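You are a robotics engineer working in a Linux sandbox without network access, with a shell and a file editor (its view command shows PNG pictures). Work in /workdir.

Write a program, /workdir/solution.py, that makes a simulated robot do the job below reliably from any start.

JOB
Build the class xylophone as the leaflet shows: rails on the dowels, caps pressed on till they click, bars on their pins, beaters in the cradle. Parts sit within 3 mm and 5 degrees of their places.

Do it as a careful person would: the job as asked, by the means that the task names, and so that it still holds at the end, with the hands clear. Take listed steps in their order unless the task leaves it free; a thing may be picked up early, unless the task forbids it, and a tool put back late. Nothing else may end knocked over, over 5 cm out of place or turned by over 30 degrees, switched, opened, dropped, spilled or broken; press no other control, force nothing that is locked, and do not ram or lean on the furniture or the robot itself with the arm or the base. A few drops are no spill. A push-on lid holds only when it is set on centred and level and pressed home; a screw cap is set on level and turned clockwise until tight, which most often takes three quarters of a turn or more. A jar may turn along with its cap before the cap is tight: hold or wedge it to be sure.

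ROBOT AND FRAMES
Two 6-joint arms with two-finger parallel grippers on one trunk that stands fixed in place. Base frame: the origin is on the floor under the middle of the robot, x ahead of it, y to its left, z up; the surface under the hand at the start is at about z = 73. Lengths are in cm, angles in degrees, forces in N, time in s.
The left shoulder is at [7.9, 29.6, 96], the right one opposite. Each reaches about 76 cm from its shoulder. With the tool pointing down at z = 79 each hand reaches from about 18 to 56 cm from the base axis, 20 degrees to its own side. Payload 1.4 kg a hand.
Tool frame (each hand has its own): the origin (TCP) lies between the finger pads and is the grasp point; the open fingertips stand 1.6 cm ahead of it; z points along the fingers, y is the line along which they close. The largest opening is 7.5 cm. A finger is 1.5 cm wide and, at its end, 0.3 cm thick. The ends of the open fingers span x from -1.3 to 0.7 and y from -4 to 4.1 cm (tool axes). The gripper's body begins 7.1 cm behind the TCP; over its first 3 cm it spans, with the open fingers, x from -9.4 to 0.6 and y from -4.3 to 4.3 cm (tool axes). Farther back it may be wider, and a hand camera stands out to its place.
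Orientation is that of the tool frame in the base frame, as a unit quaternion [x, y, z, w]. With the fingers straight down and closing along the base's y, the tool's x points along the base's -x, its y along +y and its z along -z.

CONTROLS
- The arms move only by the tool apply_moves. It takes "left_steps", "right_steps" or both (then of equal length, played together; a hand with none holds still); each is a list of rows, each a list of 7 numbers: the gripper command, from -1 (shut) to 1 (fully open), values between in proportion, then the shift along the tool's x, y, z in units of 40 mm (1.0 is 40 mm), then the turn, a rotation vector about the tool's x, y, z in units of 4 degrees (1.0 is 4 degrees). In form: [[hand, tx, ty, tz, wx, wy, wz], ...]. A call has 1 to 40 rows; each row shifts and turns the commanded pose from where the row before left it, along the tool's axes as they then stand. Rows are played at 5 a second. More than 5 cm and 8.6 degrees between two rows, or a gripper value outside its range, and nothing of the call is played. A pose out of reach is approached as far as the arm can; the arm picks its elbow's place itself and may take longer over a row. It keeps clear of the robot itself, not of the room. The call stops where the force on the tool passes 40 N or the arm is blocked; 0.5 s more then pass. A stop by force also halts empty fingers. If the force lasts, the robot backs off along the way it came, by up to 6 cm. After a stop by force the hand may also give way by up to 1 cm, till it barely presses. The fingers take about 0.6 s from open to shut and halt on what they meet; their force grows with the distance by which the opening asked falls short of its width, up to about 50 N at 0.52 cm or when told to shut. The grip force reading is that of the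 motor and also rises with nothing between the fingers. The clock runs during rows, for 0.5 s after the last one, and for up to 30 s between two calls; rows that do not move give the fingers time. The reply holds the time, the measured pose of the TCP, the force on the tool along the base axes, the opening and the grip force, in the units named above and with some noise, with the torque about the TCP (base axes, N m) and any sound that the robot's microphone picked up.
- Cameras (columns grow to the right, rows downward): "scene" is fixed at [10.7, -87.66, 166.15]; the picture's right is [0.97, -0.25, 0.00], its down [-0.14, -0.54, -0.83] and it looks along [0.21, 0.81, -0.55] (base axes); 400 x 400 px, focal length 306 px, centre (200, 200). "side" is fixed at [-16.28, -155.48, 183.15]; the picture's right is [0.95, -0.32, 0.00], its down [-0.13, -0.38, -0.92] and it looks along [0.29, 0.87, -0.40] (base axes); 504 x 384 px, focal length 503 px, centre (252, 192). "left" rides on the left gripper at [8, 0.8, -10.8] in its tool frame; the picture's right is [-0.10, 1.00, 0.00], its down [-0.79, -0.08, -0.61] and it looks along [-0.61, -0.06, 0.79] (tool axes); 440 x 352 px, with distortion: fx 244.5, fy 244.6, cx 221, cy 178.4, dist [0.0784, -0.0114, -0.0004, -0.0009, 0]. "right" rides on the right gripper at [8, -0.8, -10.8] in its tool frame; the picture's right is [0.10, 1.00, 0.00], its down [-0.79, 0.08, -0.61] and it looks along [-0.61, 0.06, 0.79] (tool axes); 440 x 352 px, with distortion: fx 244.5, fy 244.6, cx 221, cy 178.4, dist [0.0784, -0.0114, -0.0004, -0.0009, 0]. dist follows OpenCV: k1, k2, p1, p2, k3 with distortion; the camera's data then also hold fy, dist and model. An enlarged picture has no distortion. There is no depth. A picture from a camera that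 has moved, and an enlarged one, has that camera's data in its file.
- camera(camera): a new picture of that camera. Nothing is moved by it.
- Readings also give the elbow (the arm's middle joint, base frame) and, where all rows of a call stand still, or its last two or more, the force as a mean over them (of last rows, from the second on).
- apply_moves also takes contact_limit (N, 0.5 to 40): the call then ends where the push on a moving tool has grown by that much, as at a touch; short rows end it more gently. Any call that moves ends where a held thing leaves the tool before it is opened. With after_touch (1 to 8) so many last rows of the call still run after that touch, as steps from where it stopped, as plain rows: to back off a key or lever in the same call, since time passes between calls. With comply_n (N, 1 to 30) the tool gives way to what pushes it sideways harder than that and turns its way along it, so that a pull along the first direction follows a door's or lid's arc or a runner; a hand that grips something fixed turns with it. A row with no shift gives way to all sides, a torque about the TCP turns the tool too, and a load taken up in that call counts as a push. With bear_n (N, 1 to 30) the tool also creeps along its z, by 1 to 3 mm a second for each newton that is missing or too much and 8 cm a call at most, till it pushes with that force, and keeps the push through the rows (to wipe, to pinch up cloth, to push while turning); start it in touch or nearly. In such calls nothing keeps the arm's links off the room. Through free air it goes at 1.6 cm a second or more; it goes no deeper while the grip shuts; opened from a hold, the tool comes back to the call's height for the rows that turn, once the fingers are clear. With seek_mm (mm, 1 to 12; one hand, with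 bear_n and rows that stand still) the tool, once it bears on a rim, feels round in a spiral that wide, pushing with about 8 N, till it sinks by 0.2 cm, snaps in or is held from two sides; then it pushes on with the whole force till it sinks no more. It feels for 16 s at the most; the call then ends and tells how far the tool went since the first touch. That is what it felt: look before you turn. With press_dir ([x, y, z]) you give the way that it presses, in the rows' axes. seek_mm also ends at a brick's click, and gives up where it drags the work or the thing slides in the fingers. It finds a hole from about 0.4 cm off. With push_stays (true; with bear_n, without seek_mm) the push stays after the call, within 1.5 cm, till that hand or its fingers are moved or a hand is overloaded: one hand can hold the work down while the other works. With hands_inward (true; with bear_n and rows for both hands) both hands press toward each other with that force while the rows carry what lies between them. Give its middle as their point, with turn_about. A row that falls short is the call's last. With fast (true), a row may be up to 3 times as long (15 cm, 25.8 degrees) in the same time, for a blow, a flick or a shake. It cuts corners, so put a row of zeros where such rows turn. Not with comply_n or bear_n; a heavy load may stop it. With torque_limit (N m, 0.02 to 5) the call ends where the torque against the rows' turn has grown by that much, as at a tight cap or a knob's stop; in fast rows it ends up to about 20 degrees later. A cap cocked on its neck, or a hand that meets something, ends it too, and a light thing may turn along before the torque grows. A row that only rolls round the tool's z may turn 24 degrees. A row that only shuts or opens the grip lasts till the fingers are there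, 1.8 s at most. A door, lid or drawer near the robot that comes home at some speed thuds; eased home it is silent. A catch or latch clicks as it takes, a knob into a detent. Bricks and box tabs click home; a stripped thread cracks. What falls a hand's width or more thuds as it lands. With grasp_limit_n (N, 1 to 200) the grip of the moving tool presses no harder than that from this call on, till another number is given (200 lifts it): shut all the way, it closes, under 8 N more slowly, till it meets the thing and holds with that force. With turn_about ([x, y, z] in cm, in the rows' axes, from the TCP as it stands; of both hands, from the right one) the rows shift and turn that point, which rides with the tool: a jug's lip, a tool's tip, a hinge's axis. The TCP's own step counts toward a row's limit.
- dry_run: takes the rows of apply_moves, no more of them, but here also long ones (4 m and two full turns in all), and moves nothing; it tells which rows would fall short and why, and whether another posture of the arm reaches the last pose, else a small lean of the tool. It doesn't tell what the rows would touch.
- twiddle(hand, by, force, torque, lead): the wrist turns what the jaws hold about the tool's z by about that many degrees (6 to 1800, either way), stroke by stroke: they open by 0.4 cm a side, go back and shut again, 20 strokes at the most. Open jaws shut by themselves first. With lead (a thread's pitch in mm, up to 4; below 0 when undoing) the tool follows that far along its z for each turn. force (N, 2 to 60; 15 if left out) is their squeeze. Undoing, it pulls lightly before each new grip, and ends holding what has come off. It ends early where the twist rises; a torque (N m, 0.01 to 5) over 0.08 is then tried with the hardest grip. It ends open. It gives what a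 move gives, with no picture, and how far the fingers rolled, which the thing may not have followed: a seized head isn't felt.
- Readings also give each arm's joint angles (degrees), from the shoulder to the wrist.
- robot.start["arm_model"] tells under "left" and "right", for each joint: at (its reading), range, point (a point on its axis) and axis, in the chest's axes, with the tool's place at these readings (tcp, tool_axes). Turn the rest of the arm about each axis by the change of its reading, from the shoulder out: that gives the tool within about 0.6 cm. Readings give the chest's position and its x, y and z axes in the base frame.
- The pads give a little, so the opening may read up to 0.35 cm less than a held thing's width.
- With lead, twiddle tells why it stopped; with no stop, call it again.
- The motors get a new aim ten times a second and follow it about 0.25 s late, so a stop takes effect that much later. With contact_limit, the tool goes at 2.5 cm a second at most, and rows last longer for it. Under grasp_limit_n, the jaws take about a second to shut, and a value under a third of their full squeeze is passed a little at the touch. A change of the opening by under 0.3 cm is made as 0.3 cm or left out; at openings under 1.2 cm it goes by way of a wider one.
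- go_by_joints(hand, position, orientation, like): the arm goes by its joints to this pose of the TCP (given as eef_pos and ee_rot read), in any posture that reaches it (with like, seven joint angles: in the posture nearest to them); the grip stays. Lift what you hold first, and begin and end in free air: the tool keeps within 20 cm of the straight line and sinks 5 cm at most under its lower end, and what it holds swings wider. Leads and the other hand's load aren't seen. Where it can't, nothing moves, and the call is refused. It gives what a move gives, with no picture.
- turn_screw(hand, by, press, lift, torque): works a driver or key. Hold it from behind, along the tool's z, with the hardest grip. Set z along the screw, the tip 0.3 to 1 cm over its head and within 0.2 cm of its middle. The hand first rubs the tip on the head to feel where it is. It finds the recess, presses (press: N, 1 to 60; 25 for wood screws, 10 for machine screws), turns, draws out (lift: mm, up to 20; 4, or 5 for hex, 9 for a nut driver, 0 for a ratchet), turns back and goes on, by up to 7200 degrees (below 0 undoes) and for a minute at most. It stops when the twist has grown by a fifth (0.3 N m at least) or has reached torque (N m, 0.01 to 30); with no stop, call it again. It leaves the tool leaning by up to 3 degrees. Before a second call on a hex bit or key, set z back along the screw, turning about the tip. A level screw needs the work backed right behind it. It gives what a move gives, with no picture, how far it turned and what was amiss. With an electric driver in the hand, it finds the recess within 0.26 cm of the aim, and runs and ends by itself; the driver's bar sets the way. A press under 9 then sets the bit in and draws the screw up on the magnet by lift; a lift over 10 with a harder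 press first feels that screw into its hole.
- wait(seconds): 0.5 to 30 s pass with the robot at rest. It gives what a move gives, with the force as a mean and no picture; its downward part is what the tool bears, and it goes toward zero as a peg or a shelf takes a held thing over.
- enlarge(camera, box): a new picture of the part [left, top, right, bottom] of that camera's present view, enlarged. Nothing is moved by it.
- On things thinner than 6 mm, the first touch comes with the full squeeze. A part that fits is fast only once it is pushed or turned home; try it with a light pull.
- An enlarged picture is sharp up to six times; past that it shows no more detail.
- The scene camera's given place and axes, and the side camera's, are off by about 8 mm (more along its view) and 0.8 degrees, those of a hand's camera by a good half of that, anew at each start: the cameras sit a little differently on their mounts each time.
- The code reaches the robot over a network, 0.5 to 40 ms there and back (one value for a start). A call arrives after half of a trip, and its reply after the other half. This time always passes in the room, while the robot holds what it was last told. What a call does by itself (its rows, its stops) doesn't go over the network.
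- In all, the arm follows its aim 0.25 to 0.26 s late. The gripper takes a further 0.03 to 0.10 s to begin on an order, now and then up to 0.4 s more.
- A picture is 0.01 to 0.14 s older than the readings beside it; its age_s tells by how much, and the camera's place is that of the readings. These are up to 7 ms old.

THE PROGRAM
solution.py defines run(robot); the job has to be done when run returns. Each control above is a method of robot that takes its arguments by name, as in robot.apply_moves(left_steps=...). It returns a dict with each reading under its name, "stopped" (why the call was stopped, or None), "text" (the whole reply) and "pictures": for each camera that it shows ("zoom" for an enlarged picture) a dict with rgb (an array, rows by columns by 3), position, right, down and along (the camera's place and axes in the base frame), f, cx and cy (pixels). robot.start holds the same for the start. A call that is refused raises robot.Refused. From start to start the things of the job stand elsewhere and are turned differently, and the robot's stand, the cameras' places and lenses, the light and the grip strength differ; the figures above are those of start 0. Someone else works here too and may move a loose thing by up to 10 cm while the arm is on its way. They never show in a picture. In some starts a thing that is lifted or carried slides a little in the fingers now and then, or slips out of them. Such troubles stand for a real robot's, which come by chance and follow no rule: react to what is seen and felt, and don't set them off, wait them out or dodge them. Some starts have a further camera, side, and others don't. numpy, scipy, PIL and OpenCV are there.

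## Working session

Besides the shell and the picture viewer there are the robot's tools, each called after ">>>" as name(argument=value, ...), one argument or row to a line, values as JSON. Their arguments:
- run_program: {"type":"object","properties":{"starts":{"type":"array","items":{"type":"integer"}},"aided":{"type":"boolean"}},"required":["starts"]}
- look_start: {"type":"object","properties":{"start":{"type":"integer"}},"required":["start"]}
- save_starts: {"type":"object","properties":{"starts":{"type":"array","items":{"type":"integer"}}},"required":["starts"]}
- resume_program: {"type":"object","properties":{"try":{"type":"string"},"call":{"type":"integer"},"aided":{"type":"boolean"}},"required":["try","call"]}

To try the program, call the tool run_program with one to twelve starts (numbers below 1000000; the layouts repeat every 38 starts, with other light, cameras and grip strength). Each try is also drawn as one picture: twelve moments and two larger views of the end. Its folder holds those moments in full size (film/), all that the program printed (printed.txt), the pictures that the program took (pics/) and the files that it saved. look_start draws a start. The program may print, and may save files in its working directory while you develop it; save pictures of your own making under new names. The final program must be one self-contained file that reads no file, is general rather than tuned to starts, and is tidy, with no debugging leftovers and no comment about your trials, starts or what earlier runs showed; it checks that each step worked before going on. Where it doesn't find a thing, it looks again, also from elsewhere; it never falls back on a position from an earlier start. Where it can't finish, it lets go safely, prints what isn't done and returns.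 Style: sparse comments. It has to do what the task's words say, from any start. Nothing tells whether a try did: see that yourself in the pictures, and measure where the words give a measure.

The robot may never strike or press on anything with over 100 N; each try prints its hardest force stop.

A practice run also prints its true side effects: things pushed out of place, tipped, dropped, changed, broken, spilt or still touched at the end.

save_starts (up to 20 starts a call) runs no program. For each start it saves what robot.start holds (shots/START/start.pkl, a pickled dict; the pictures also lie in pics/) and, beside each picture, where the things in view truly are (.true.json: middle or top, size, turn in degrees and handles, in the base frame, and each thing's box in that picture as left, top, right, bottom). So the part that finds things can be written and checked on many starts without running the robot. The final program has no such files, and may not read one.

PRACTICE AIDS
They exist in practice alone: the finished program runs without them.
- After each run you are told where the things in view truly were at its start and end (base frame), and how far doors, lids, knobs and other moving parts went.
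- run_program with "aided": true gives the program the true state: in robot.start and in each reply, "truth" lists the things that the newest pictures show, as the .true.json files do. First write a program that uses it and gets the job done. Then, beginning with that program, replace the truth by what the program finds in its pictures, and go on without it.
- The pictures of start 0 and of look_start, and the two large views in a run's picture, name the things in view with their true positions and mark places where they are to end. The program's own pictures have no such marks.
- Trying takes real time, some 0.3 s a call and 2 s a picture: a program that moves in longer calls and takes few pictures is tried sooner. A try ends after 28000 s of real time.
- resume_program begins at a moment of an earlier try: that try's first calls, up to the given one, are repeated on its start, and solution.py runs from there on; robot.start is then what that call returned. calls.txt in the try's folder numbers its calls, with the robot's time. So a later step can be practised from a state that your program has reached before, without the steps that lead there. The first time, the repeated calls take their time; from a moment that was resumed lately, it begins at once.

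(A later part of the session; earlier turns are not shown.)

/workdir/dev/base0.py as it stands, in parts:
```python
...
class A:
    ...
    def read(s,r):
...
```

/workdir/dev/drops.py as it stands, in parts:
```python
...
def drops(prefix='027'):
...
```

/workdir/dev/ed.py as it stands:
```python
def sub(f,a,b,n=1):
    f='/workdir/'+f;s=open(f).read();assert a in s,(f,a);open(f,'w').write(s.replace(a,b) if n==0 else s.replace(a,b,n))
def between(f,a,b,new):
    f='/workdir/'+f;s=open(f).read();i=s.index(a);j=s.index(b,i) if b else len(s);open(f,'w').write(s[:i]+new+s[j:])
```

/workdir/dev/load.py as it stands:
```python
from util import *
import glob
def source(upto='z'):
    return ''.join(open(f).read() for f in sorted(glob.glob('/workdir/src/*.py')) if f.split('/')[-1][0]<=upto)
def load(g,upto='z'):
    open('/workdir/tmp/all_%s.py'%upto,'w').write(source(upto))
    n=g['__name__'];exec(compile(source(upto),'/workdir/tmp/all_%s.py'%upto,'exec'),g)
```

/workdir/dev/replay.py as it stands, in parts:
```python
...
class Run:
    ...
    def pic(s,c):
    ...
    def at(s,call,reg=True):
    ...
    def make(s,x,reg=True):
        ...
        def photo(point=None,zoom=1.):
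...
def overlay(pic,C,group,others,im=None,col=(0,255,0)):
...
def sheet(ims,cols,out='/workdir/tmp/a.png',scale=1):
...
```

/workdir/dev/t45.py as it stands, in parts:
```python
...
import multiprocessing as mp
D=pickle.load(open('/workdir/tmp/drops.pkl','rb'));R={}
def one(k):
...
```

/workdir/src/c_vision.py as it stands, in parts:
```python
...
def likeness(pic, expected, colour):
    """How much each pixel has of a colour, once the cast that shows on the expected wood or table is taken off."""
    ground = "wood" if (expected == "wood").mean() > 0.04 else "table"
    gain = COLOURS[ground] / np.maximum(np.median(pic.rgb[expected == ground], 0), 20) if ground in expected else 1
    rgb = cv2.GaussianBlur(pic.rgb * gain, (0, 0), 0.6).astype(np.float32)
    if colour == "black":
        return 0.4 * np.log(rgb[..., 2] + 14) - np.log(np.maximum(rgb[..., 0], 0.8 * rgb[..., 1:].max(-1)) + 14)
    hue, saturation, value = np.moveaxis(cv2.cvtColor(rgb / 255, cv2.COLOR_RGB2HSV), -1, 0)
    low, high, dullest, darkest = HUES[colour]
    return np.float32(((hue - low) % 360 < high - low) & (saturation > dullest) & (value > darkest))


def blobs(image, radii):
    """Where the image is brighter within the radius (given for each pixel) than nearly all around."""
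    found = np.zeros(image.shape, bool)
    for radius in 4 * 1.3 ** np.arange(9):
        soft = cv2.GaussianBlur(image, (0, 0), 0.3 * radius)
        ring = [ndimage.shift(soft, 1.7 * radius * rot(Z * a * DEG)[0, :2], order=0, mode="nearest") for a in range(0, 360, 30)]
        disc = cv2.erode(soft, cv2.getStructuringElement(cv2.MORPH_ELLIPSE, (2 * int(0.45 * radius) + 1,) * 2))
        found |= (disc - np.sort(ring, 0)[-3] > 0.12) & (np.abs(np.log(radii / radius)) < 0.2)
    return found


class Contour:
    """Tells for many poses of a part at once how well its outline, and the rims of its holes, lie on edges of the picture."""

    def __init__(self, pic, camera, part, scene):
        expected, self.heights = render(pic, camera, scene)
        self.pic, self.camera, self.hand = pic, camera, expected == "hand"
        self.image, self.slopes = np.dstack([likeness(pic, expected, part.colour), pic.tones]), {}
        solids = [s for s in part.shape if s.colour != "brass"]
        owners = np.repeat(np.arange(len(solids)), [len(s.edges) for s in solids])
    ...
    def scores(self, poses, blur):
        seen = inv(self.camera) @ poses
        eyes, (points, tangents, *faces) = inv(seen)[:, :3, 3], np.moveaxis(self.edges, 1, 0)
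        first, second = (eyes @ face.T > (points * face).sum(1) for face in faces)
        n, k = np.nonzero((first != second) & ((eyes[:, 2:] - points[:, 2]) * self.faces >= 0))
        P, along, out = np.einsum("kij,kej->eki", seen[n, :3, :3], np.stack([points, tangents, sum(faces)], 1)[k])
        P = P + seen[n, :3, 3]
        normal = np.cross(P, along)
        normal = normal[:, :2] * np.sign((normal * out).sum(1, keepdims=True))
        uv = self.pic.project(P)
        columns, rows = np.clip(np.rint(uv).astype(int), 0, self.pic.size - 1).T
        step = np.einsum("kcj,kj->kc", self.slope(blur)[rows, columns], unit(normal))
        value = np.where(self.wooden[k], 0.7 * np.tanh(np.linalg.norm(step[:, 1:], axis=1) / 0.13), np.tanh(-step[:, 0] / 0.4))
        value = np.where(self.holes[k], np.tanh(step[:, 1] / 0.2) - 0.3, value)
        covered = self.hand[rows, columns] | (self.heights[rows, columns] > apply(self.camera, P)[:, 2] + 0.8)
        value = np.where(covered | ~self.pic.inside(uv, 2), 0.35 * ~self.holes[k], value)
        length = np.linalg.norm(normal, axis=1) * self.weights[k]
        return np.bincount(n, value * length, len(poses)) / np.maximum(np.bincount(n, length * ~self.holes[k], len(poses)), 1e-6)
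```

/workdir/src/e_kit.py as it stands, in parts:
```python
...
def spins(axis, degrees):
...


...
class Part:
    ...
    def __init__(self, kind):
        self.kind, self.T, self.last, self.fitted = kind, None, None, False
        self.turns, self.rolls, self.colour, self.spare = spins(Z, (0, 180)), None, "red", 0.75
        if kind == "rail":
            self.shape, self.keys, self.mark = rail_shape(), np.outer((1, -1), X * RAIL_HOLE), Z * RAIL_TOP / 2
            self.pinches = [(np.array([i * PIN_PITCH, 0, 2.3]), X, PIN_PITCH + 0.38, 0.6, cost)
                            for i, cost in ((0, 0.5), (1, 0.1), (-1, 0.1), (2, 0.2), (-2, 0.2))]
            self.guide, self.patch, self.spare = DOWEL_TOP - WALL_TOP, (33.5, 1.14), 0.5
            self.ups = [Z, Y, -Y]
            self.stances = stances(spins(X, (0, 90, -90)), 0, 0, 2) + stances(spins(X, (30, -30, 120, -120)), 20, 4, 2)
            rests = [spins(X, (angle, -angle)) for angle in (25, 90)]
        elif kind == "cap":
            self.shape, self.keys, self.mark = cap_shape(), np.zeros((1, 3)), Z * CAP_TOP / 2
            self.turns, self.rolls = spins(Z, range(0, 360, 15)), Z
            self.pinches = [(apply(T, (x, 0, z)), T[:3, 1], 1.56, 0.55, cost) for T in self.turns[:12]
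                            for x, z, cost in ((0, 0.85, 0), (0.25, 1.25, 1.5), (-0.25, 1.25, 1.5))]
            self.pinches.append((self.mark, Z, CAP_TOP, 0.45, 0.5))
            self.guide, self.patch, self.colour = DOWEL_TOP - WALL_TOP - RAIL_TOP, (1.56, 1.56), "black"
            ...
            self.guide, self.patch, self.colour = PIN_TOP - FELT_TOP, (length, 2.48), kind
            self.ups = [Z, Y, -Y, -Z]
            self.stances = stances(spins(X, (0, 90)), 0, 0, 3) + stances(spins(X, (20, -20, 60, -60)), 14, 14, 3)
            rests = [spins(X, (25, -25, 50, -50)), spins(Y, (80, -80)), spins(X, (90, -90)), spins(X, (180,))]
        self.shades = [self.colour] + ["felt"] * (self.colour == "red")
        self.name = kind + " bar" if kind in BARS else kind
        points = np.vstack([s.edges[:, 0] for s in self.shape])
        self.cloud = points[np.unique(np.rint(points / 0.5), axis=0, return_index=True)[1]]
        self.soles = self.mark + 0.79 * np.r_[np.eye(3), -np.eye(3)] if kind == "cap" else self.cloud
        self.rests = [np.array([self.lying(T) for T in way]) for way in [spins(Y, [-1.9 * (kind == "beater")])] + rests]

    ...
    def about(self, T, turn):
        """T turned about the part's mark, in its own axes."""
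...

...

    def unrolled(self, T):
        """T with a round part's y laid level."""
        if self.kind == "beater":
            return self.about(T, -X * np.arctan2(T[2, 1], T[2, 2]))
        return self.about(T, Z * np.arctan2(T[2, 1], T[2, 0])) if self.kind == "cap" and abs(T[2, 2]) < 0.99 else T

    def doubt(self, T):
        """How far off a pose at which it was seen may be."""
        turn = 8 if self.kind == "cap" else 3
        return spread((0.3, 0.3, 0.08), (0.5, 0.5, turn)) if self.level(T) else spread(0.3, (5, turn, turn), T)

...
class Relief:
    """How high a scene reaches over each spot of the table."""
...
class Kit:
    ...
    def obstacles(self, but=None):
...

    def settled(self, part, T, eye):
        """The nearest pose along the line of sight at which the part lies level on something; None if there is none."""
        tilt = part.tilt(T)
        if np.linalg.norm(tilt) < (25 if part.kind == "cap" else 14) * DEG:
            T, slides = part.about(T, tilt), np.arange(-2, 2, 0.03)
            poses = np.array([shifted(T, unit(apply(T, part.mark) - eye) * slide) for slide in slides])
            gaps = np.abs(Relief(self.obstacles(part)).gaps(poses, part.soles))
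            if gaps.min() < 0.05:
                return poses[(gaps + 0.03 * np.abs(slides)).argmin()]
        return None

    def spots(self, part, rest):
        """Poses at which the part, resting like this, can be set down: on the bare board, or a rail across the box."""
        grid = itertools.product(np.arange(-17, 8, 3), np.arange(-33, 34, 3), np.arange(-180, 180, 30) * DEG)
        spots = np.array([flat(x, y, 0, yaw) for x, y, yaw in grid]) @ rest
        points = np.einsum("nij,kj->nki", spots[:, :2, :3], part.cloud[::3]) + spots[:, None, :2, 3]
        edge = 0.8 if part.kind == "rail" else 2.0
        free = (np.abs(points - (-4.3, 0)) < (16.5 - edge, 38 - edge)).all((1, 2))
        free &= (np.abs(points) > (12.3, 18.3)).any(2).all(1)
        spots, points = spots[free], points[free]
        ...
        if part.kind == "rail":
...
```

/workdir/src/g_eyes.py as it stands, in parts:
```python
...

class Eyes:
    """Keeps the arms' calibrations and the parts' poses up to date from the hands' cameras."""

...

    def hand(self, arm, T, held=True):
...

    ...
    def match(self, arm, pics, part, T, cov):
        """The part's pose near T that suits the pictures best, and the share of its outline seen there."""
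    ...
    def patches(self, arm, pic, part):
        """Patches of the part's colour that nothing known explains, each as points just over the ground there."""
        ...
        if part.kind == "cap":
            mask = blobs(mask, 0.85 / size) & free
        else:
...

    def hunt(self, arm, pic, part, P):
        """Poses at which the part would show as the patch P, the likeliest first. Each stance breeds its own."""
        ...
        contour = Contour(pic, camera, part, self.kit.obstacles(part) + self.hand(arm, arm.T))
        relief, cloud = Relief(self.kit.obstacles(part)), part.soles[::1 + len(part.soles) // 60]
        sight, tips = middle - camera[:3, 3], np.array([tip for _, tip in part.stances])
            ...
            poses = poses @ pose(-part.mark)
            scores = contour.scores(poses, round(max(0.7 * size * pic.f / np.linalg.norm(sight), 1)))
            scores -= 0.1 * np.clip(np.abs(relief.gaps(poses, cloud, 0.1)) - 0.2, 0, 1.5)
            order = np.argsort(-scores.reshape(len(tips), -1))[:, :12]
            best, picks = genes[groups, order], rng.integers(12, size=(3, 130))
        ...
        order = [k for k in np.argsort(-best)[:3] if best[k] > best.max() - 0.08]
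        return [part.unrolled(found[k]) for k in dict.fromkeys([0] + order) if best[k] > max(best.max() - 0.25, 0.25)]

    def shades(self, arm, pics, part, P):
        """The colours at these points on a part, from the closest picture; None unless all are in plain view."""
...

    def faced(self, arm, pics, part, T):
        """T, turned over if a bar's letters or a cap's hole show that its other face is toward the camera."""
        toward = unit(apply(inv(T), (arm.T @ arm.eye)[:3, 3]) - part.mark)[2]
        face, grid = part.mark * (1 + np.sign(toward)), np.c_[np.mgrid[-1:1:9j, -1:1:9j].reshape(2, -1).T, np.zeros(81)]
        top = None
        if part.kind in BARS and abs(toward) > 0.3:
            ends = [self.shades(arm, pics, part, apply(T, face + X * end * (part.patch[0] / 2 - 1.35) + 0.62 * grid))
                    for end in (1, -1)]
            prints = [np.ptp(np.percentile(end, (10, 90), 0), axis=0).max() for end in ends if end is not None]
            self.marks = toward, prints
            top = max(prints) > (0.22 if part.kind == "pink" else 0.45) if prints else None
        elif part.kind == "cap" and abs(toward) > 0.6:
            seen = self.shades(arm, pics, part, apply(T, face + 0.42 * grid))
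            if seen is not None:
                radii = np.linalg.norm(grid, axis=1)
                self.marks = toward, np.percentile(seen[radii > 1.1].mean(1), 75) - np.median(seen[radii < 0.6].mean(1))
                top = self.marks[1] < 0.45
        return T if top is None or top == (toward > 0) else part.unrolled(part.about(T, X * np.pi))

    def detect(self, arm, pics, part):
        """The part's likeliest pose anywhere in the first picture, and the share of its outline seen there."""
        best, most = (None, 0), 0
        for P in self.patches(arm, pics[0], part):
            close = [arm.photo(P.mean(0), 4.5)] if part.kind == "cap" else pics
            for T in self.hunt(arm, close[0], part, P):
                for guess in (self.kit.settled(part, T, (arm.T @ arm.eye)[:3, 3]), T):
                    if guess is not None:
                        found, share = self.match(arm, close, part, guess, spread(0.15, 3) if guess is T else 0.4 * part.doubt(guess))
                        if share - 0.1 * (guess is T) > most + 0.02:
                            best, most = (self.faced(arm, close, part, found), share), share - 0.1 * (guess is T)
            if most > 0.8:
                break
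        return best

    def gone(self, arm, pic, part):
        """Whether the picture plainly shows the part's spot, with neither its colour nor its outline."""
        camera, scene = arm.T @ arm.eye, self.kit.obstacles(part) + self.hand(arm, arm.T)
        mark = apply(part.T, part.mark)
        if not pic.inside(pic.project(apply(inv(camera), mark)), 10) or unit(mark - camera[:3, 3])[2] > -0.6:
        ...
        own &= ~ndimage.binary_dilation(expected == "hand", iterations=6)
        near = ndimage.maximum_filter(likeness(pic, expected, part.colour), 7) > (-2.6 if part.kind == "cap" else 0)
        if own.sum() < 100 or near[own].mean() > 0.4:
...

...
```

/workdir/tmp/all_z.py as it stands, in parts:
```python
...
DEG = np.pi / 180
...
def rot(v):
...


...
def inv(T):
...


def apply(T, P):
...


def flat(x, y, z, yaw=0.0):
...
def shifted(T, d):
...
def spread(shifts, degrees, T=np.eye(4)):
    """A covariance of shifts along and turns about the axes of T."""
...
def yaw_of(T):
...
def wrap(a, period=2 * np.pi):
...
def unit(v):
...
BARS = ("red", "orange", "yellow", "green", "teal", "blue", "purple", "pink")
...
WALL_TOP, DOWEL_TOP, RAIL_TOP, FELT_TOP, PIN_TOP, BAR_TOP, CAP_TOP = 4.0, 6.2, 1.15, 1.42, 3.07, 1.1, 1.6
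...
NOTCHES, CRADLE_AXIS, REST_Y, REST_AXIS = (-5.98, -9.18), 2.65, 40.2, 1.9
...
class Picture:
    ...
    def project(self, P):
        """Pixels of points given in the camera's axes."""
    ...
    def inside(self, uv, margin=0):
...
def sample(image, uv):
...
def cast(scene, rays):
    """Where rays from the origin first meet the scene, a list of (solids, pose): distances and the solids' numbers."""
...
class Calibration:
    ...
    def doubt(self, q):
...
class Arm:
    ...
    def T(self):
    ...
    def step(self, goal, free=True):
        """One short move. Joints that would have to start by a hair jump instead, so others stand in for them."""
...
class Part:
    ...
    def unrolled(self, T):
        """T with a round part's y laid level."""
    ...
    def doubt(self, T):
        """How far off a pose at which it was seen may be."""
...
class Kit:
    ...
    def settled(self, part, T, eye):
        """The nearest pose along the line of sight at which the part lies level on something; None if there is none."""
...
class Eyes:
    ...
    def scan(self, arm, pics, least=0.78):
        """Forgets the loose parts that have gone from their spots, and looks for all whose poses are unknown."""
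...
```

```bash
cd /workdir/dev; cat > e.py <<'E'
from ed import *
sub('src/c_vision.py','''        return 0.4 * np.log(rgb[..., 2] + 14) - np.log(np.maximum(rgb[..., 0], 0.8 * rgb[..., 1:].max(-1)) + 14)''','''        light = np.maximum(rgb[..., 0] - 0.3 * rgb[..., 2], 0.6 * rgb[..., 1:].max(-1)) + 14
        return 1 - light / cv2.GaussianBlur(light, (0, 0), pic.f / 25)''')
between('src/c_vision.py','def blobs(','class Contour','''def blobs(rgb, radii):
    """Where the picture is darker within the radius (given for each pixel) than nearly all around."""
    light = np.log(np.maximum(rgb[..., 0], 0.8 * rgb[..., 1:].max(-1)) + 14.0) - 0.4 * np.log(rgb[..., 2] + 14.0)
    found = np.zeros(light.shape, bool)
    for radius in 4 * 1.3 ** np.arange(9):
        soft = cv2.GaussianBlur(light, (0, 0), 0.3 * radius)
        ring = [ndimage.shift(soft, 1.7 * radius * rot(Z * a * DEG)[0, :2], order=0, mode="nearest") for a in range(0, 360, 30)]
        disc = cv2.dilate(soft, cv2.getStructuringElement(cv2.MORPH_ELLIPSE, (2 * int(0.45 * radius) + 1,) * 2))
        found |= (np.sort(ring, 0)[:4].mean(0) - disc > 0.22) & (np.abs(np.log(radii / radius)) < 0.2)
    return found


''')
sub('src/g_eyes.py','blobs(mask, 0.85 / size)','blobs(pic.rgb, 0.85 / size)')
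sub('src/g_eyes.py','round(max(0.7 * size * pic.f / np.linalg.norm(sight), 1))','round(max(max(0.7 * size, 0.04) * pic.f / np.linalg.norm(sight), 1))')
sub('src/g_eyes.py','(-2.6 if part.kind == "cap" else 0)','0.3')
E
python3 e.py; cat > t46.py <<'E'
from replay import *
import multiprocessing as mp
D=pickle.load(open('/workdir/tmp/drops.pkl','rb'));R={}
def one(k):
    x=D[k];r=R.setdefault(x['run'],None) or Run(x['run']);R[x['run']]=r;t=x['t'];out=[]
    for c in x['calls'][:2]:
        e,a,pics=r.at(c);part=e.kit.parts[x['idx']];part.T=None;a.holds=None;pic=pics[0];camera=a.T@a.eye
        ts=[t]+[u for s in r.snaps if s['call']==c for u in s['truth'] if u['name']=='black dowel cap']
        for P in e.patches(a,pic,part):
            tr=[(u,apply(e.kit.T,np.array(u['centre'])-x['origin'])) for u in ts];tr=[(u,q) for u,q in tr if np.linalg.norm(np.cross(unit(P.mean(0)-camera[:3,3]),q-camera[:3,3]))<1]
            z=a.photo(P.mean(0),4.5);e.scores=np.zeros(6);H=e.hunt(a,z,part,P)
            if not H: out.append((len(tr)>0,k,0,0,0,0,0,0));continue
            j=e.scores.argmax();T=H[0] if j==0 or len(H)==1 else H[1];S=e.kit.settled(part,T,camera[:3,3]);G=T if S is None else S
            F,sh=e.match(a,[z],part,G,.4*part.doubt(G))
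            out.append((len(tr)>0,k,e.scores.max(),sh,S is not None,np.arccos(np.clip(F[2,2],-1,1))/DEG,tr[0][0]['tilt'] if tr else 0,np.linalg.norm(apply(F,part.mark)-tr[0][1]) if tr else 0))
    return out
res=np.array(sum(mp.Pool(2).map(one,[k for k,x in enumerate(D) if x['t'] and x['kind']=='cap'],6),[]),float)
t=res[res[:,0]>0];f=res[res[:,0]==0];print(len(t),len(f))
print(t[np.argsort(t[:,2]+t[:,3])][:10,1:]);print(np.percentile(t,[5,50,95],0)[:,2:]);print(t[(abs(t[:,5]-t[:,6])>20)|(t[:,7]>.4),1:]);print(f[np.argsort(-f[:,2]-f[:,3])][:10,1:]);print(np.percentile(f,[5,50,95],0)[:,2:])
E
python3 t46.py
```

```text
76 90
[[ 42.     0.36   0.35   1.    90.     0.     0.26]
 [ 57.     0.48   0.28   1.    90.    87.     0.55]
 [149.     0.37   0.45   1.   179.98 180.     0.04]
 [ 40.     0.38   0.44   1.     0.     0.     0.12]
 [106.     0.38   0.45   1.     0.     0.     0.17]
 [150.     0.5    0.34   1.    90.01  88.     0.06]
 [ 80.     0.34   0.51   1.     0.     0.     0.16]
 [ 56.     0.4    0.52   1.   179.99   0.     0.18]
 [136.     0.42   0.51   1.     0.     0.     0.05]
 [ 14.     0.43   0.51   1.     0.01   0.     0.16]]
[[  0.38   0.35   1.     0.     0.     0.03]
 [  0.68   0.73   1.     0.06   0.     0.09]
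 [  1.03   1.     1.   179.98 180.     0.29]]
[[ 15.     0.73   0.26   1.    90.     0.     0.18]
 [ 42.     0.36   0.35   1.    90.     0.     0.26]
 [ 55.     0.67   0.54   1.     0.01  87.     0.06]
 [ 56.     0.4    0.52   1.   179.99   0.     0.18]
 [ 57.     0.48   0.28   1.    90.    87.     0.55]
 [ 70.     0.52   0.46   1.    90.    87.     0.44]
 [ 70.     0.49   0.51   1.     0.01  87.     4.1 ]
 [135.     0.76   0.49   1.    90.02   0.     0.26]]
[[ 41.     0.98   0.9    1.   179.97   0.     0.  ]
 [ 68.     0.45   0.42   1.    90.02   0.     0.  ]
 [ 68.     0.52   0.35   1.    90.     0.     0.  ]
 [147.     0.44   0.41   0.    90.     0.     0.  ]
 [ 96.     0.51   0.33   1.    90.     0.     0.  ]
 [  2.     0.5    0.32   0.    90.     0.     0.  ]
 [ 70.     0.46   0.35   1.    90.     0.     0.  ]
 [136.     0.44   0.35   1.    90.01   0.     0.  ]
 [ 80.     0.4    0.38   0.    90.     0.     0.  ]
 [ 29.     0.36   0.38   0.    90.     0.     0.  ]]
[[  0.     0.     0.     0.     0.     0.  ]
 [  0.35   0.     0.    90.     0.     0.  ]
 [  0.5    0.38   1.   179.99   0.     0.  ]]
```

```bash
cd /workdir/dev; cat > e.py <<'E'
from ed import *
sub('src/g_eyes.py','return [part.unrolled(found[k]) for k','return [(part.unrolled(found[k]), best[k]) for k')
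between('src/g_eyes.py','    def detect(','    def gone(','''    def detect(self, arm, pics, part):
        """The part's likeliest pose anywhere in the first picture, and how well it is seen there."""
        best, most, eye = (None, 0), 0, (arm.T @ arm.eye)[:3, 3]
        for P in itertools.islice(self.patches(arm, pics[0], part), 4):
            close = [arm.photo(P.mean(0), 4.5)] if part.kind == "cap" else pics
            for free, score in self.hunt(arm, close[0], part, P):
                settled = self.kit.settled(part, free, eye)
                for T in [free] if settled is None else [settled, free]:
                    found, share = self.match(arm, close, part, T, spread(0.15, 3) if T is free else 0.4 * part.doubt(T))
                    worth = share + WEIGHT * score - 0.12 * (T is free)
                    if worth > most:
                        best, most = (self.faced(arm, close, part, found), share + 0.15 * (part.kind == "cap")), worth
                    if share > 0.88:
                        break
            if best[1] > 0.8:
                break
        return best

''')
sub('src/g_eyes.py','class Eyes:','import os;WEIGHT=float(os.environ.get("W",1.5))\nclass Eyes:')
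E
python3 e.py; W=1.5 python3 t44.py bar; W=0.5 python3 t44.py bar;  W=2 python3 t44.py cap; python3 t44.py beater
```

```text
31 off T31 0.76 d0.4 t0
32 off T90 0.76 d1.0 t74
44 off T0 0.87 d0.7 t11
47 off T175 0.90 d0.8 t169
60 flip T0 0.81 d0.3 t178
62 off T180 0.96 d0.8 t178
84 off T90 0.83 d3.0 t98
110 off T0 0.91 d0.0 t21
115 off T46 0.71 d0.3 t46 | 0.66 d0.9 t44 | 0.79 d1.2 t33
123 off T87 0.73 d0.7 t84
154 off T20 0.83 d0.9 t24
{'ok': 79, 'flip': 1, 'off': 10, 'miss': 0} first look 80 d median 0.11 time 1.3
31 off T31 0.76 d0.4 t0
32 off T90 0.76 d1.0 t74
44 off T0 0.87 d0.7 t11
47 off T175 0.90 d0.8 t169
60 flip T0 0.81 d0.3 t178
84 off T90 0.84 d2.9 t98
115 off T46 0.71 d0.3 t46 | 0.66 d0.9 t44 | 0.82 d1.2 t44
123 off T87 0.73 d0.7 t84
154 off T20 0.83 d0.9 t24
{'ok': 81, 'flip': 1, 'off': 8, 'miss': 0} first look 80 d median 0.11 time 1.3
15 miss T0 0.70 d0.1 t0 | 0.46 d0.2 t89 | 0.64 d0.3 t0
17 miss T88 0.00 - | 0.41 d13.8 t179 | 0.15 d15.7 t90
41 off T0 1.05 d6.8 t179 | 0.00 - | 1.08 d6.8 t179
69 flip T0 1.05 d0.1 t179
70 miss T87 0.61 d0.4 t89 | 0.66 d4.1 t0 | 0.60 d15.2 t90
94 off T180 1.11 d0.7 t179
95 miss T88 0.48 d18.4 t90 | 0.45 d18.8 t90 | 0.52 d21.3 t90
150 off T0 1.04 d0.6 t0
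{'ok': 35, 'flip': 1, 'off': 3, 'miss': 4} first look 38 d median 0.10 time 1.5
13 miss T88 0.70 d10.1 t57 | 0.51 d6.8 t35 | 0.00 -
25 miss T70 0.60 d4.8 t22 | 0.55 d7.5 t31 | 0.30 d24.8 t34
38 off T88 0.86 d4.0 t24
53 miss T88 0.66 d4.5 t27 | 0.00 - | 0.67 d16.2 t1
66 miss T68 0.60 d6.9 t22 | 0.48 d8.9 t35 | 0.00 -
79 miss T88 0.00 d8.4 t52 | 0.00 - | 0.64 d3.8 t19
92 off T90 0.21 d5.3 t1 | 0.33 d16.0 t4 | 0.92 d1.0 t0
104 off T88 0.75 d4.0 t23
105 miss T88 0.00 d8.9 t56 | 0.63 d4.7 t27 | 0.00 -
117 off T88 0.69 d5.7 t35 | 0.00 - | 0.74 d3.3 t18
131 miss T88 0.59 d4.3 t26 | 0.00 - | 0.00 -
132 miss T88 0.58 d5.9 t36 | 0.00 d31.2 t2 | 0.58 d3.7 t21
158 miss T90 0.62 d14.7 t0 | 0.00 d3.3 t22 | 0.59 d10.1 t31
{'ok': 3, 'flip': 0, 'off': 4, 'miss': 9} first look 5 d median 0.11 time 0.8
```

View /workdir/tmp/a.png

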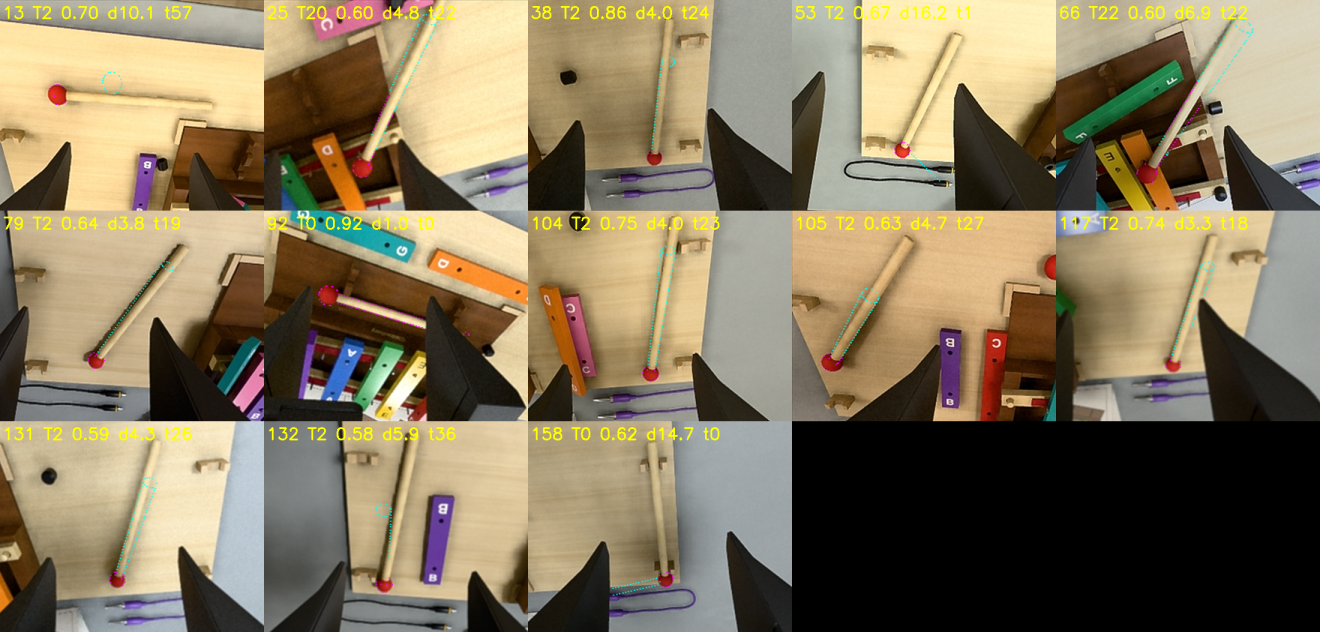

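```bash
cd /workdir/dev; cat > e.py <<'E'
from ed import *
sub('src/g_eyes.py','import os;WEIGHT=float(os.environ.get("W",1.5))\n','')
sub('src/g_eyes.py','share + WEIGHT * score','share + (2 if part.kind == "cap" else 0.5) * score')
between('src/g_eyes.py','    def shades(','    def detect(','''    def faced(self, arm, pics, part, T):
        """T, turned over if a bar's letters, or their lack, show that its other face is toward the camera."""
        back, prints = inv(arm.T @ arm.eye), []
        toward = unit(inv(back @ T)[:3, 3] - part.mark)[2]
        if part.kind not in BARS or abs(toward) < 0.3:
            return T
        scene = [(solids, back @ P) for solids, P in self.kit.obstacles(part) + self.hand(arm, arm.T)]
        letter = np.c_[np.mgrid[-0.62:0.62:9j, -0.62:0.62:9j].reshape(2, -1).T, np.full(81, BAR_TOP * (toward > 0))]
        for end in (1, -1):
            P = apply(back @ T, letter + X * end * (part.patch[0] / 2 - 1.35))
            if (cast(scene, unit(P))[0] > np.linalg.norm(P, axis=1) - 0.3).all():
                for pic in [pic for pic in pics if pic.inside(pic.project(P), 2).all()][-1:]:
                    seen = np.log(sample(pic.rgb, pic.project(P)[None])[0] + 14.0)
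                    prints.append(np.ptp(np.percentile(seen, (10, 90), 0), axis=0).max() * (1.5 if part.kind == "pink" else 1))
        wrong = prints and (max(prints) < 0.26 if toward > 0 else max(prints) > 0.42)
        return part.about(T, X * np.pi) if wrong else T

''')
sub('src/g_eyes.py','''            scores -= 0.1 * np.clip(np.abs(relief.gaps(poses, cloud, 0.1)) - 0.2, 0, 1.5)
''','''            scores -= part.unsteady(relief, poses)
''')
sub('src/g_eyes.py','relief, cloud = Relief(self.kit.obstacles(part)), part.soles[::1 + len(part.soles) // 60]','relief = Relief(self.kit.obstacles(part))')
sub('src/e_kit.py','''    def unrolled(''','''    def unsteady(self, relief, poses):
        """What speaks against it lying at these poses: a half that hangs in the air, or points sunk in something."""
        soles = self.soles[::1 + len(self.soles) // 70]
        gaps = relief.gaps(poses, soles[:, None], 0.1)
        air = np.maximum(*(gaps[:, (soles[:, 0] - 0.4 * self.mark[0]) * half > -0.6].min(1) for half in (1, -1)))
        sunk = np.clip(-gaps - 0.15, 0, 1.5)
        return 0.1 * (np.clip(air - 0.15, 0, 2) + sunk.max(1)) + 0.3 * sunk.mean(1)

    def unrolled(''')
E
python3 e.py; python3 t44.py bar; python3 t44.py cap; python3 t44.py beater
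```

```text
7 off T20 0.55 d0.6 t38 | 0.67 d0.7 t0 | 0.82 d2.4 t42
9 off T32 0.82 d1.6 t26
31 off T31 0.73 d0.4 t0
32 off T90 0.79 d1.1 t74
72 off T90 0.72 d0.8 t89
74 off T24 0.74 d0.3 t0
115 off T46 0.70 d0.8 t45 | 0.75 d0.8 t44
123 off T87 0.75 d0.8 t85
{'ok': 82, 'flip': 0, 'off': 8, 'miss': 0} first look 80 d median 0.11 time 1.3
15 miss T0 0.70 d0.1 t0 | 0.68 d0.2 t0 | 0.55 d0.2 t0
17 miss T88 0.00 - | 0.44 d13.9 t90 | 0.15 d16.3 t0
41 off T0 1.05 d6.8 t179 | 0.00 - | 1.07 d6.8 t179
94 off T180 1.10 d0.9 t179
95 miss T88 0.15 d18.4 t89 | 0.39 d15.9 t89 | 0.49 d21.3 t90
{'ok': 38, 'flip': 0, 'off': 2, 'miss': 3} first look 37 d median 0.10 time 1.3
13 miss T88 0.72 d0.3 t0 | 0.58 d0.7 t0 | 0.00 -
25 miss T70 0.60 d4.6 t25 | 0.20 d8.1 t0 | 0.00 d19.9 t34
66 miss T68 0.47 d12.0 t1 | 0.18 d5.8 t0 | 0.00 -
104 off T88 0.98 d0.6 t1
131 miss T88 0.49 d0.4 t1 | 0.00 - | 0.00 -
145 off T90 0.94 d0.9 t0
{'ok': 10, 'flip': 0, 'off': 2, 'miss': 4} first look 11 d median 0.15 time 1.0
```

View /workdir/tmp/a.png

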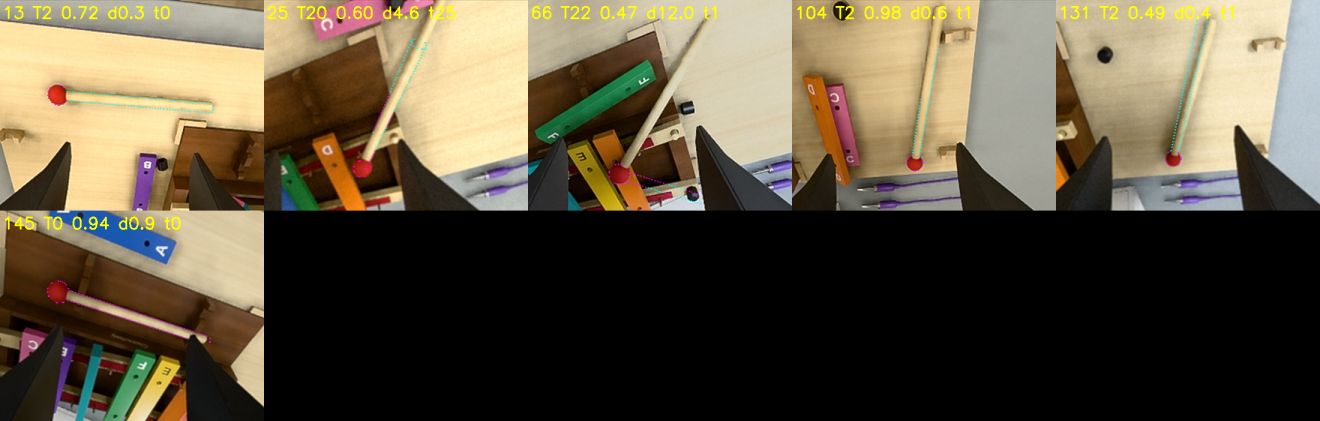

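```bash
cd /workdir/dev; cat > e.py <<'E'
from ed import *
sub('src/c_vision.py','''        value = np.where(self.wooden[k], 0.7 * np.tanh(np.linalg.norm(step[:, 1:], axis=1) / 0.13), np.tanh(-step[:, 0] / 0.4))''','''        faint = 0.35 * (np.tanh(np.linalg.norm(step[:, 1:], axis=1) / 0.13) - np.tanh(step[:, 1] / 0.1))
        value = np.where(self.wooden[k], faint, np.tanh(-step[:, 0] / 0.4))''')
E
python3 e.py; python3 t44.py beater; cat > t47.py <<'E'
from replay import *
import multiprocessing as mp
def centre(part,T):
    lo=np.min([s.low for s in part.shape],0);hi=np.max([s.high for s in part.shape],0);return apply(T,(lo+hi)/2)
D=pickle.load(open('/workdir/tmp/drops.pkl','rb'));O={x['run']:x['origin'] for x in D}
def one(name):
    r=Run(name);L=open(r.d+'log.txt').read().split('\n');end=next(int(l.split()[0][1:]) for l in L if '] PICK' in l);state=None;out=[];t0=time.time();n=0
    snaps=[s for s in r.snaps if s['call']<end];looks=[int(l.split()[0][1:]) for l in L if '] LOOK' in l and int(l.split()[0][1:])<end]
    ts={str(np.round(t['centre'],0)):t for s in snaps for t in s['truth'] if 'yaw' in t}.values()
    for c in looks[:6]:
        s=next((s for s in snaps if s['call']>c),None)
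        if s is None: continue
        e,a,pics=r.make(s);n+=1
        for i,p in enumerate(e.kit.parts): p.T=state[i] if state else None
        e.scan(a,pics)
        for i,p in enumerate(e.kit.parts):
            if state and state[i] is not None and p.T is not state[i]: out.append('LOST '+p.kind)
        state=[p.T for p in e.kit.parts]
    for p in e.kit.parts:
        if p.T is None: out.append('-'+p.kind);continue
        c=apply(inv(e.kit.T),centre(p,p.T));tt=[t for t in ts if p.kind in t['name'].split() and 'lead' not in t['name']]
        t=min(tt,key=lambda t:np.linalg.norm(t['centre']-O[name]-c));d=t['centre']-O[name]-c;tilt=np.arccos(min(p.T[2,2],1))/DEG
        dy=wrap((t['yaw']+90*(p.kind in BARS)-90*(p.kind=='beater'))*DEG-yaw_of(inv(e.kit.T)@p.T),np.pi)/DEG*(p.kind!='cap')
        if np.linalg.norm(d)>.45 or abs(tilt-t['tilt']*(p.kind!='beater'))>4 or abs(dy)>2: out.append('%s%s t%d/%d y%.1f'%(p.kind,d.round(1),tilt,t['tilt'],dy))
    return '%s %.1fs/look %s'%(name[-3:],(time.time()-t0)/n,' '.join(out))
for r in mp.Pool(2).imap(one,sys.argv[1:] or list(O)): print(r,flush=True)
E
python3 t47.py
```

```text
13 miss T88 0.69 d0.1 t1 | 0.60 d0.5 t1 | 0.00 -
25 miss T70 0.63 d4.6 t25 | 0.50 d18.6 t2 | 0.00 d24.4 t33
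92 off T90 0.25 d5.8 t0 | 0.32 d15.2 t0 | 0.92 d1.1 t0
104 off T88 0.99 d0.7 t0
131 miss T88 0.62 d13.5 t1 | 0.00 - | 0.00 -
{'ok': 11, 'flip': 0, 'off': 2, 'miss': 3} first look 11 d median 0.17 time 1.1
192 6.9s/look cap[-0.2  0.5  0. ] t0/0 y-0.0 green[ 0.  -0.1 -0.2] t15/0 y0.3 teal[-0.1 -0.  -0.1] t6/0 y-0.7 pink[ 0.  -0.1 -0.1] t10/0 y1.1 -beater
193 6.1s/look yellow[ 0.1  0.4 -0.2] t10/0 y-1.6 teal[ 0.6  0.2 -0.4] t15/0 y-0.7 -beater
194 5.6s/look cap[ 0.1  0.2 -0.4] t2/0 y0.0 green[-0.  -0.  -0.1] t10/0 y1.0 -beater -beater
197 7.0s/look -rail red[ 21.4 -29.2  -0.9] t71/0 y-89.3 blue[ 0.5  0.1 -0.1] t0/0 y0.4 -beater -beater
199 5.5s/look yellow[ 0.7  0.1 -0.7] t18/0 y-0.1 teal[-0.2 -0.2  0.2] t14/0 y-0.6 beater[-2.7 -0.5  0.9] t5/90 y-0.3 -beater
201 5.0s/look teal[ 0.3  0.1 -0.3] t11/0 y-0.1 beater[-1.1 -0.3  1.1] t1/90 y1.1 -beater
205 5.9s/look teal[ 0.2  0.2 -0.4] t15/0 y-1.3 pink[-0.1  0.1 -0. ] t179/0 y-0.3 -beater
208 5.2s/look beater[-16.3   6.4   1.1] t1/90 y44.9
212 5.9s/look beater[-16.3   6.8   1.9] t4/90 y47.9 -beater
213 7.4s/look -beater -beater
215 5.3s/look -beater
221 5.0s/look cap[-0.   0.1  0.2] t89/0 y-0.0 red[-0.3  0.3 -0. ] t0/0 y-3.6 green[-0.2 -0.2  0.5] t1/0 y0.1 teal[ 0.1 -0.  -0.1] t11/0 y0.8 -beater -beater
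```

```bash
cd /workdir/dev; cat > e.py <<'E'
from ed import *
sub('src/e_kit.py','''            self.ups = [Z, Y, -Y]
''','''            self.ups = spins(X, (0, 90, -90, 115, -115, 135, -135))[:, 2, :3]
''')
sub('src/e_kit.py','''        self.soles = self.mark + 0.79 * np.r_[np.eye(3), -np.eye(3)] if kind == "cap" else self.cloud
''','''        self.soles = self.cloud[self.cloud[:, 2] < 1.45]
        if kind == "cap":
            self.soles = self.mark + 0.79 * np.r_[np.eye(3), -np.eye(3)]
''')
between('src/e_kit.py','    def settled(self','    def spots(','''    def likely(self, part, T, eye):
        """What a rough pose seen from eye may stand for: the part lying level on something, or leaning on something."""
        relief, tilt, poses = Relief(self.obstacles(part)), part.tilt(T), []
        if np.linalg.norm(tilt) < 20 * DEG:
            level, slides = part.about(T, tilt), np.arange(-2, 2, 0.03)
            slid = np.array([shifted(level, unit(apply(T, part.mark) - eye) * slide) for slide in slides])
            gaps = np.abs(relief.gaps(slid, part.soles)) + part.unsteady(relief, slid)
            if gaps.min() < 0.12:
                poses.append(slid[(gaps + 0.03 * np.abs(slides)).argmin()])
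        ground = apply(T, part.cloud)[:, 2] - relief.gaps(T, part.cloud[:, None], 0.3)
        return poses + [T] * bool(np.ptp(ground) > 0.3 and not (poses and part.level(T)))

    def rests(self, part, point):
        """A beater's pose on the board's rest, if its head is about at that point."""
        poses = [self.T @ flat(0, side * REST_Y, REST_AXIS) for side in (1, -1)] * (part.kind == "beater")
        return [T for T in poses if np.linalg.norm((apply(T, part.mark) - point)[:2]) < 2.5]

''')
between('src/g_eyes.py','    def detect(','    def gone(','''    def detect(self, arm, pics, part):
        """The part's likeliest pose anywhere in the first picture, and how well it is seen there."""
        best, most, eye = (None, 0), 0, (arm.T @ arm.eye)[:3, 3]
        for P in itertools.islice(self.patches(arm, pics[0], part), 4):
            close = [arm.photo(P.mean(0), 4.5)] if part.kind == "cap" else pics
            guesses = [(T, 1) for T in self.kit.rests(part, P.mean(0))]
            guesses += [(T, score) for rough, score in self.hunt(arm, close[0], part, P) for T in self.kit.likely(part, rough, eye)]
            for T, score in guesses:
                found, share = self.match(arm, close, part, T, part.doubt(T))
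                worth = share + (2 if part.kind == "cap" else 0.5) * score + 0.18 * part.level(T)
                if worth > most:
                    best, most = (self.faced(arm, close, part, found), share + 0.15 * (part.kind == "cap")), worth
            if best[1] > 0.8:
                break
        return best

''')
sub('src/e_kit.py','spread(0.3, (5, turn, turn), T)','spread(0.2, (4, turn, turn), T)')
E
python3 e.py; python3 t47.py; python3 t44.py bar
```

```text
192 6.6s/look cap[-0.2  0.5  0. ] t0/0 y-0.0 -beater -beater
193 6.1s/look -beater -beater
194 5.5s/look -beater -beater
197 5.5s/look -beater -beater
199 5.7s/look -yellow -teal beater[-2.7 -0.4  0.9] t5/90 y-0.3 -beater
201 4.9s/look -beater -beater
205 5.4s/look teal[ 0.   0.1 -0.1] t0/0 y2.2 -beater -beater
208 5.2s/look beater[-16.3   6.4   1.1] t1/90 y44.9 -beater
212 5.1s/look beater[-16.    6.7   1.1] t1/90 y47.4 -beater
213 6.1s/look -red yellow[-0.   0.5 -0. ] t0/0 y4.7 -beater -beater
215 5.5s/look -beater
221 5.6s/look cap[ 0.1 -0.1  0. ] t89/0 y-0.0 red[-0.2  0.2 -0. ] t0/0 y-2.5 -beater
5 off T29 0.73 d0.8 t0
7 off T20 0.57 d0.5 t37 | 0.71 d0.7 t0 | 0.72 d2.8 t0
9 off T32 0.82 d1.6 t25
31 off T31 0.75 d0.5 t0
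32 miss T90 0.71 d1.1 t89 | 0.00 - | 0.00 -
72 off T90 0.74 d0.7 t89
87 flip T130 0.87 d0.2 t53
115 off T46 0.68 d0.8 t45 | 0.73 d0.8 t44
123 miss T87 0.60 d0.7 t89 | 0.49 d0.7 t89 | 0.71 d2.4 t89
154 off T20 0.72 d1.3 t0 | 0.89 d1.6 t15
{'ok': 80, 'flip': 1, 'off': 7, 'miss': 2} first look 76 d median 0.10 time 1.3
```

```bash
cd /workdir/dev; cat > t48.py <<'E'
from replay import *
ims=[]
for name,kind,ks in (('027_start199','beater',(1,2)),('027_start208','beater',(1,2)),('027_start193','beater',(2,5)),('027_start199','teal',(4,5)),('027_start213','red',(4,5)),('027_start213','yellow',(4,5))):
    r=Run(name);L=open(r.d+'log.txt').read().split('\n');looks=[int(l.split()[0][1:]) for l in L if '] LOOK' in l]
    for k in ks:
        e,a,pics=r.make(next(s for s in r.snaps if s['call']>looks[k]));parts=[p for p in e.kit.parts if p.kind==kind]
        for p in parts: p.T=None
        p=parts[0];im=pics[0].rgb[:,:,::-1].copy();C=a.T@a.eye
        for P in e.patches(a,pics[0],p):
            uv=pics[0].project(apply(inv(C),P)).round().astype(int);im[uv[:,1],uv[:,0]]=(255,0,0)
            H=e.hunt(a,pics[0],p,P);print(name[-3:],kind,k,len(P),apply(inv(e.kit.T),P.mean(0)),[(round(s,2),[round(e.match(a,pics,p,T,p.doubt(T))[1],2) for T in e.kit.likely(p,R,C[:3,3])]) for R,s in H],[e.match(a,pics,p,T,p.doubt(T))[1] for T in e.kit.rests(p,P.mean(0))])
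        T,sh=e.detect(a,pics,p)
        if T is not None: overlay(pics[0],C,[(p.shape,T)],e.kit.obstacles(p)+e.hand(a,a.T),im,(255,0,255))
        ims.append(im)
sheet(ims,4,scale=.8)
E
python3 t48.py
```

```text
199 beater 1 60 [14.07 41.1  -0.4 ] [(np.float64(0.53), []), (np.float64(0.7), [0.0]), (np.float64(0.68), [0.0]), (np.float64(0.68), [np.float64(1.0)])] []
199 beater 2 214 [11.15 40.38  0.8 ] [(np.float64(0.52), [np.float64(0.38)]), (np.float64(0.58), [np.float64(0.55)]), (np.float64(0.58), [np.float64(0.57)]), (np.float64(0.55), [np.float64(0.79)])] [np.float64(0.6135593220338984)]
208 beater 2 226 [10.99 40.39  0.8 ] [(np.float64(0.57), [np.float64(0.8)]), (np.float64(0.58), [np.float64(0.64), np.float64(0.6)]), (np.float64(0.57), [np.float64(0.58)])] [np.float64(0.5649122807017545)]
193 beater 2 206 [10.95 40.45  0.8 ] [(np.float64(0.51), [np.float64(0.58), np.float64(0.56)]), (np.float64(0.59), [np.float64(0.56), np.float64(0.7)]), (np.float64(0.57), [np.float64(0.48), np.float64(0.76)]), (np.float64(0.53), [np.float64(0.77), np.float64(0.78)])] [np.float64(0.6778523489932886)]
193 beater 5 240 [ 10.79 -40.42   0.8 ] [(np.float64(0.43), [np.float64(0.66)]), (np.float64(0.62), [np.float64(0.55)]), (np.float64(0.62), [np.float64(0.58)])] [np.float64(0.5507246376811593)]
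199 teal 4 678 [  2.79 -20.94   0.8 ] [(np.float64(0.74), [np.float64(0.56)]), (np.float64(0.78), [np.float64(0.63)]), (np.float64(0.78), [np.float64(0.62)])] []
199 teal 5 3086 [  1.73 -20.69   0.8 ] [(np.float64(0.97), [np.float64(0.57)]), (np.float64(0.92), [np.float64(0.57)]), (np.float64(0.92), [np.float64(0.58)])] []
213 red 4 1056 [  1.67 -25.67   0.8 ] [(np.float64(1.02), [np.float64(0.64)]), (np.float64(1.0), [np.float64(0.62)]), (np.float64(1.0), [np.float64(0.6)])] []
213 red 5 3217 [  1.86 -25.64   0.8 ] [(np.float64(0.96), [np.float64(0.61)]), (np.float64(0.98), [np.float64(0.6)]), (np.float64(0.98), [np.float64(0.61)]), (np.float64(0.97), [np.float64(0.61)])] []
213 red 5 210 [ 11.18 -40.37   0.8 ] [] []
213 yellow 4 1279 [  1.79 -35.46   0.8 ] [(np.float64(1.08), [np.float64(0.81)]), (np.float64(1.05), [np.float64(0.81)]), (np.float64(1.05), [np.float64(0.81)])] []
213 yellow 5 3224 [  2.22 -35.45   0.8 ] [(np.float64(1.03), [np.float64(0.89)]), (np.float64(1.01), [np.float64(0.89)]), (np.float64(1.01), [np.float64(0.89)])] []
```

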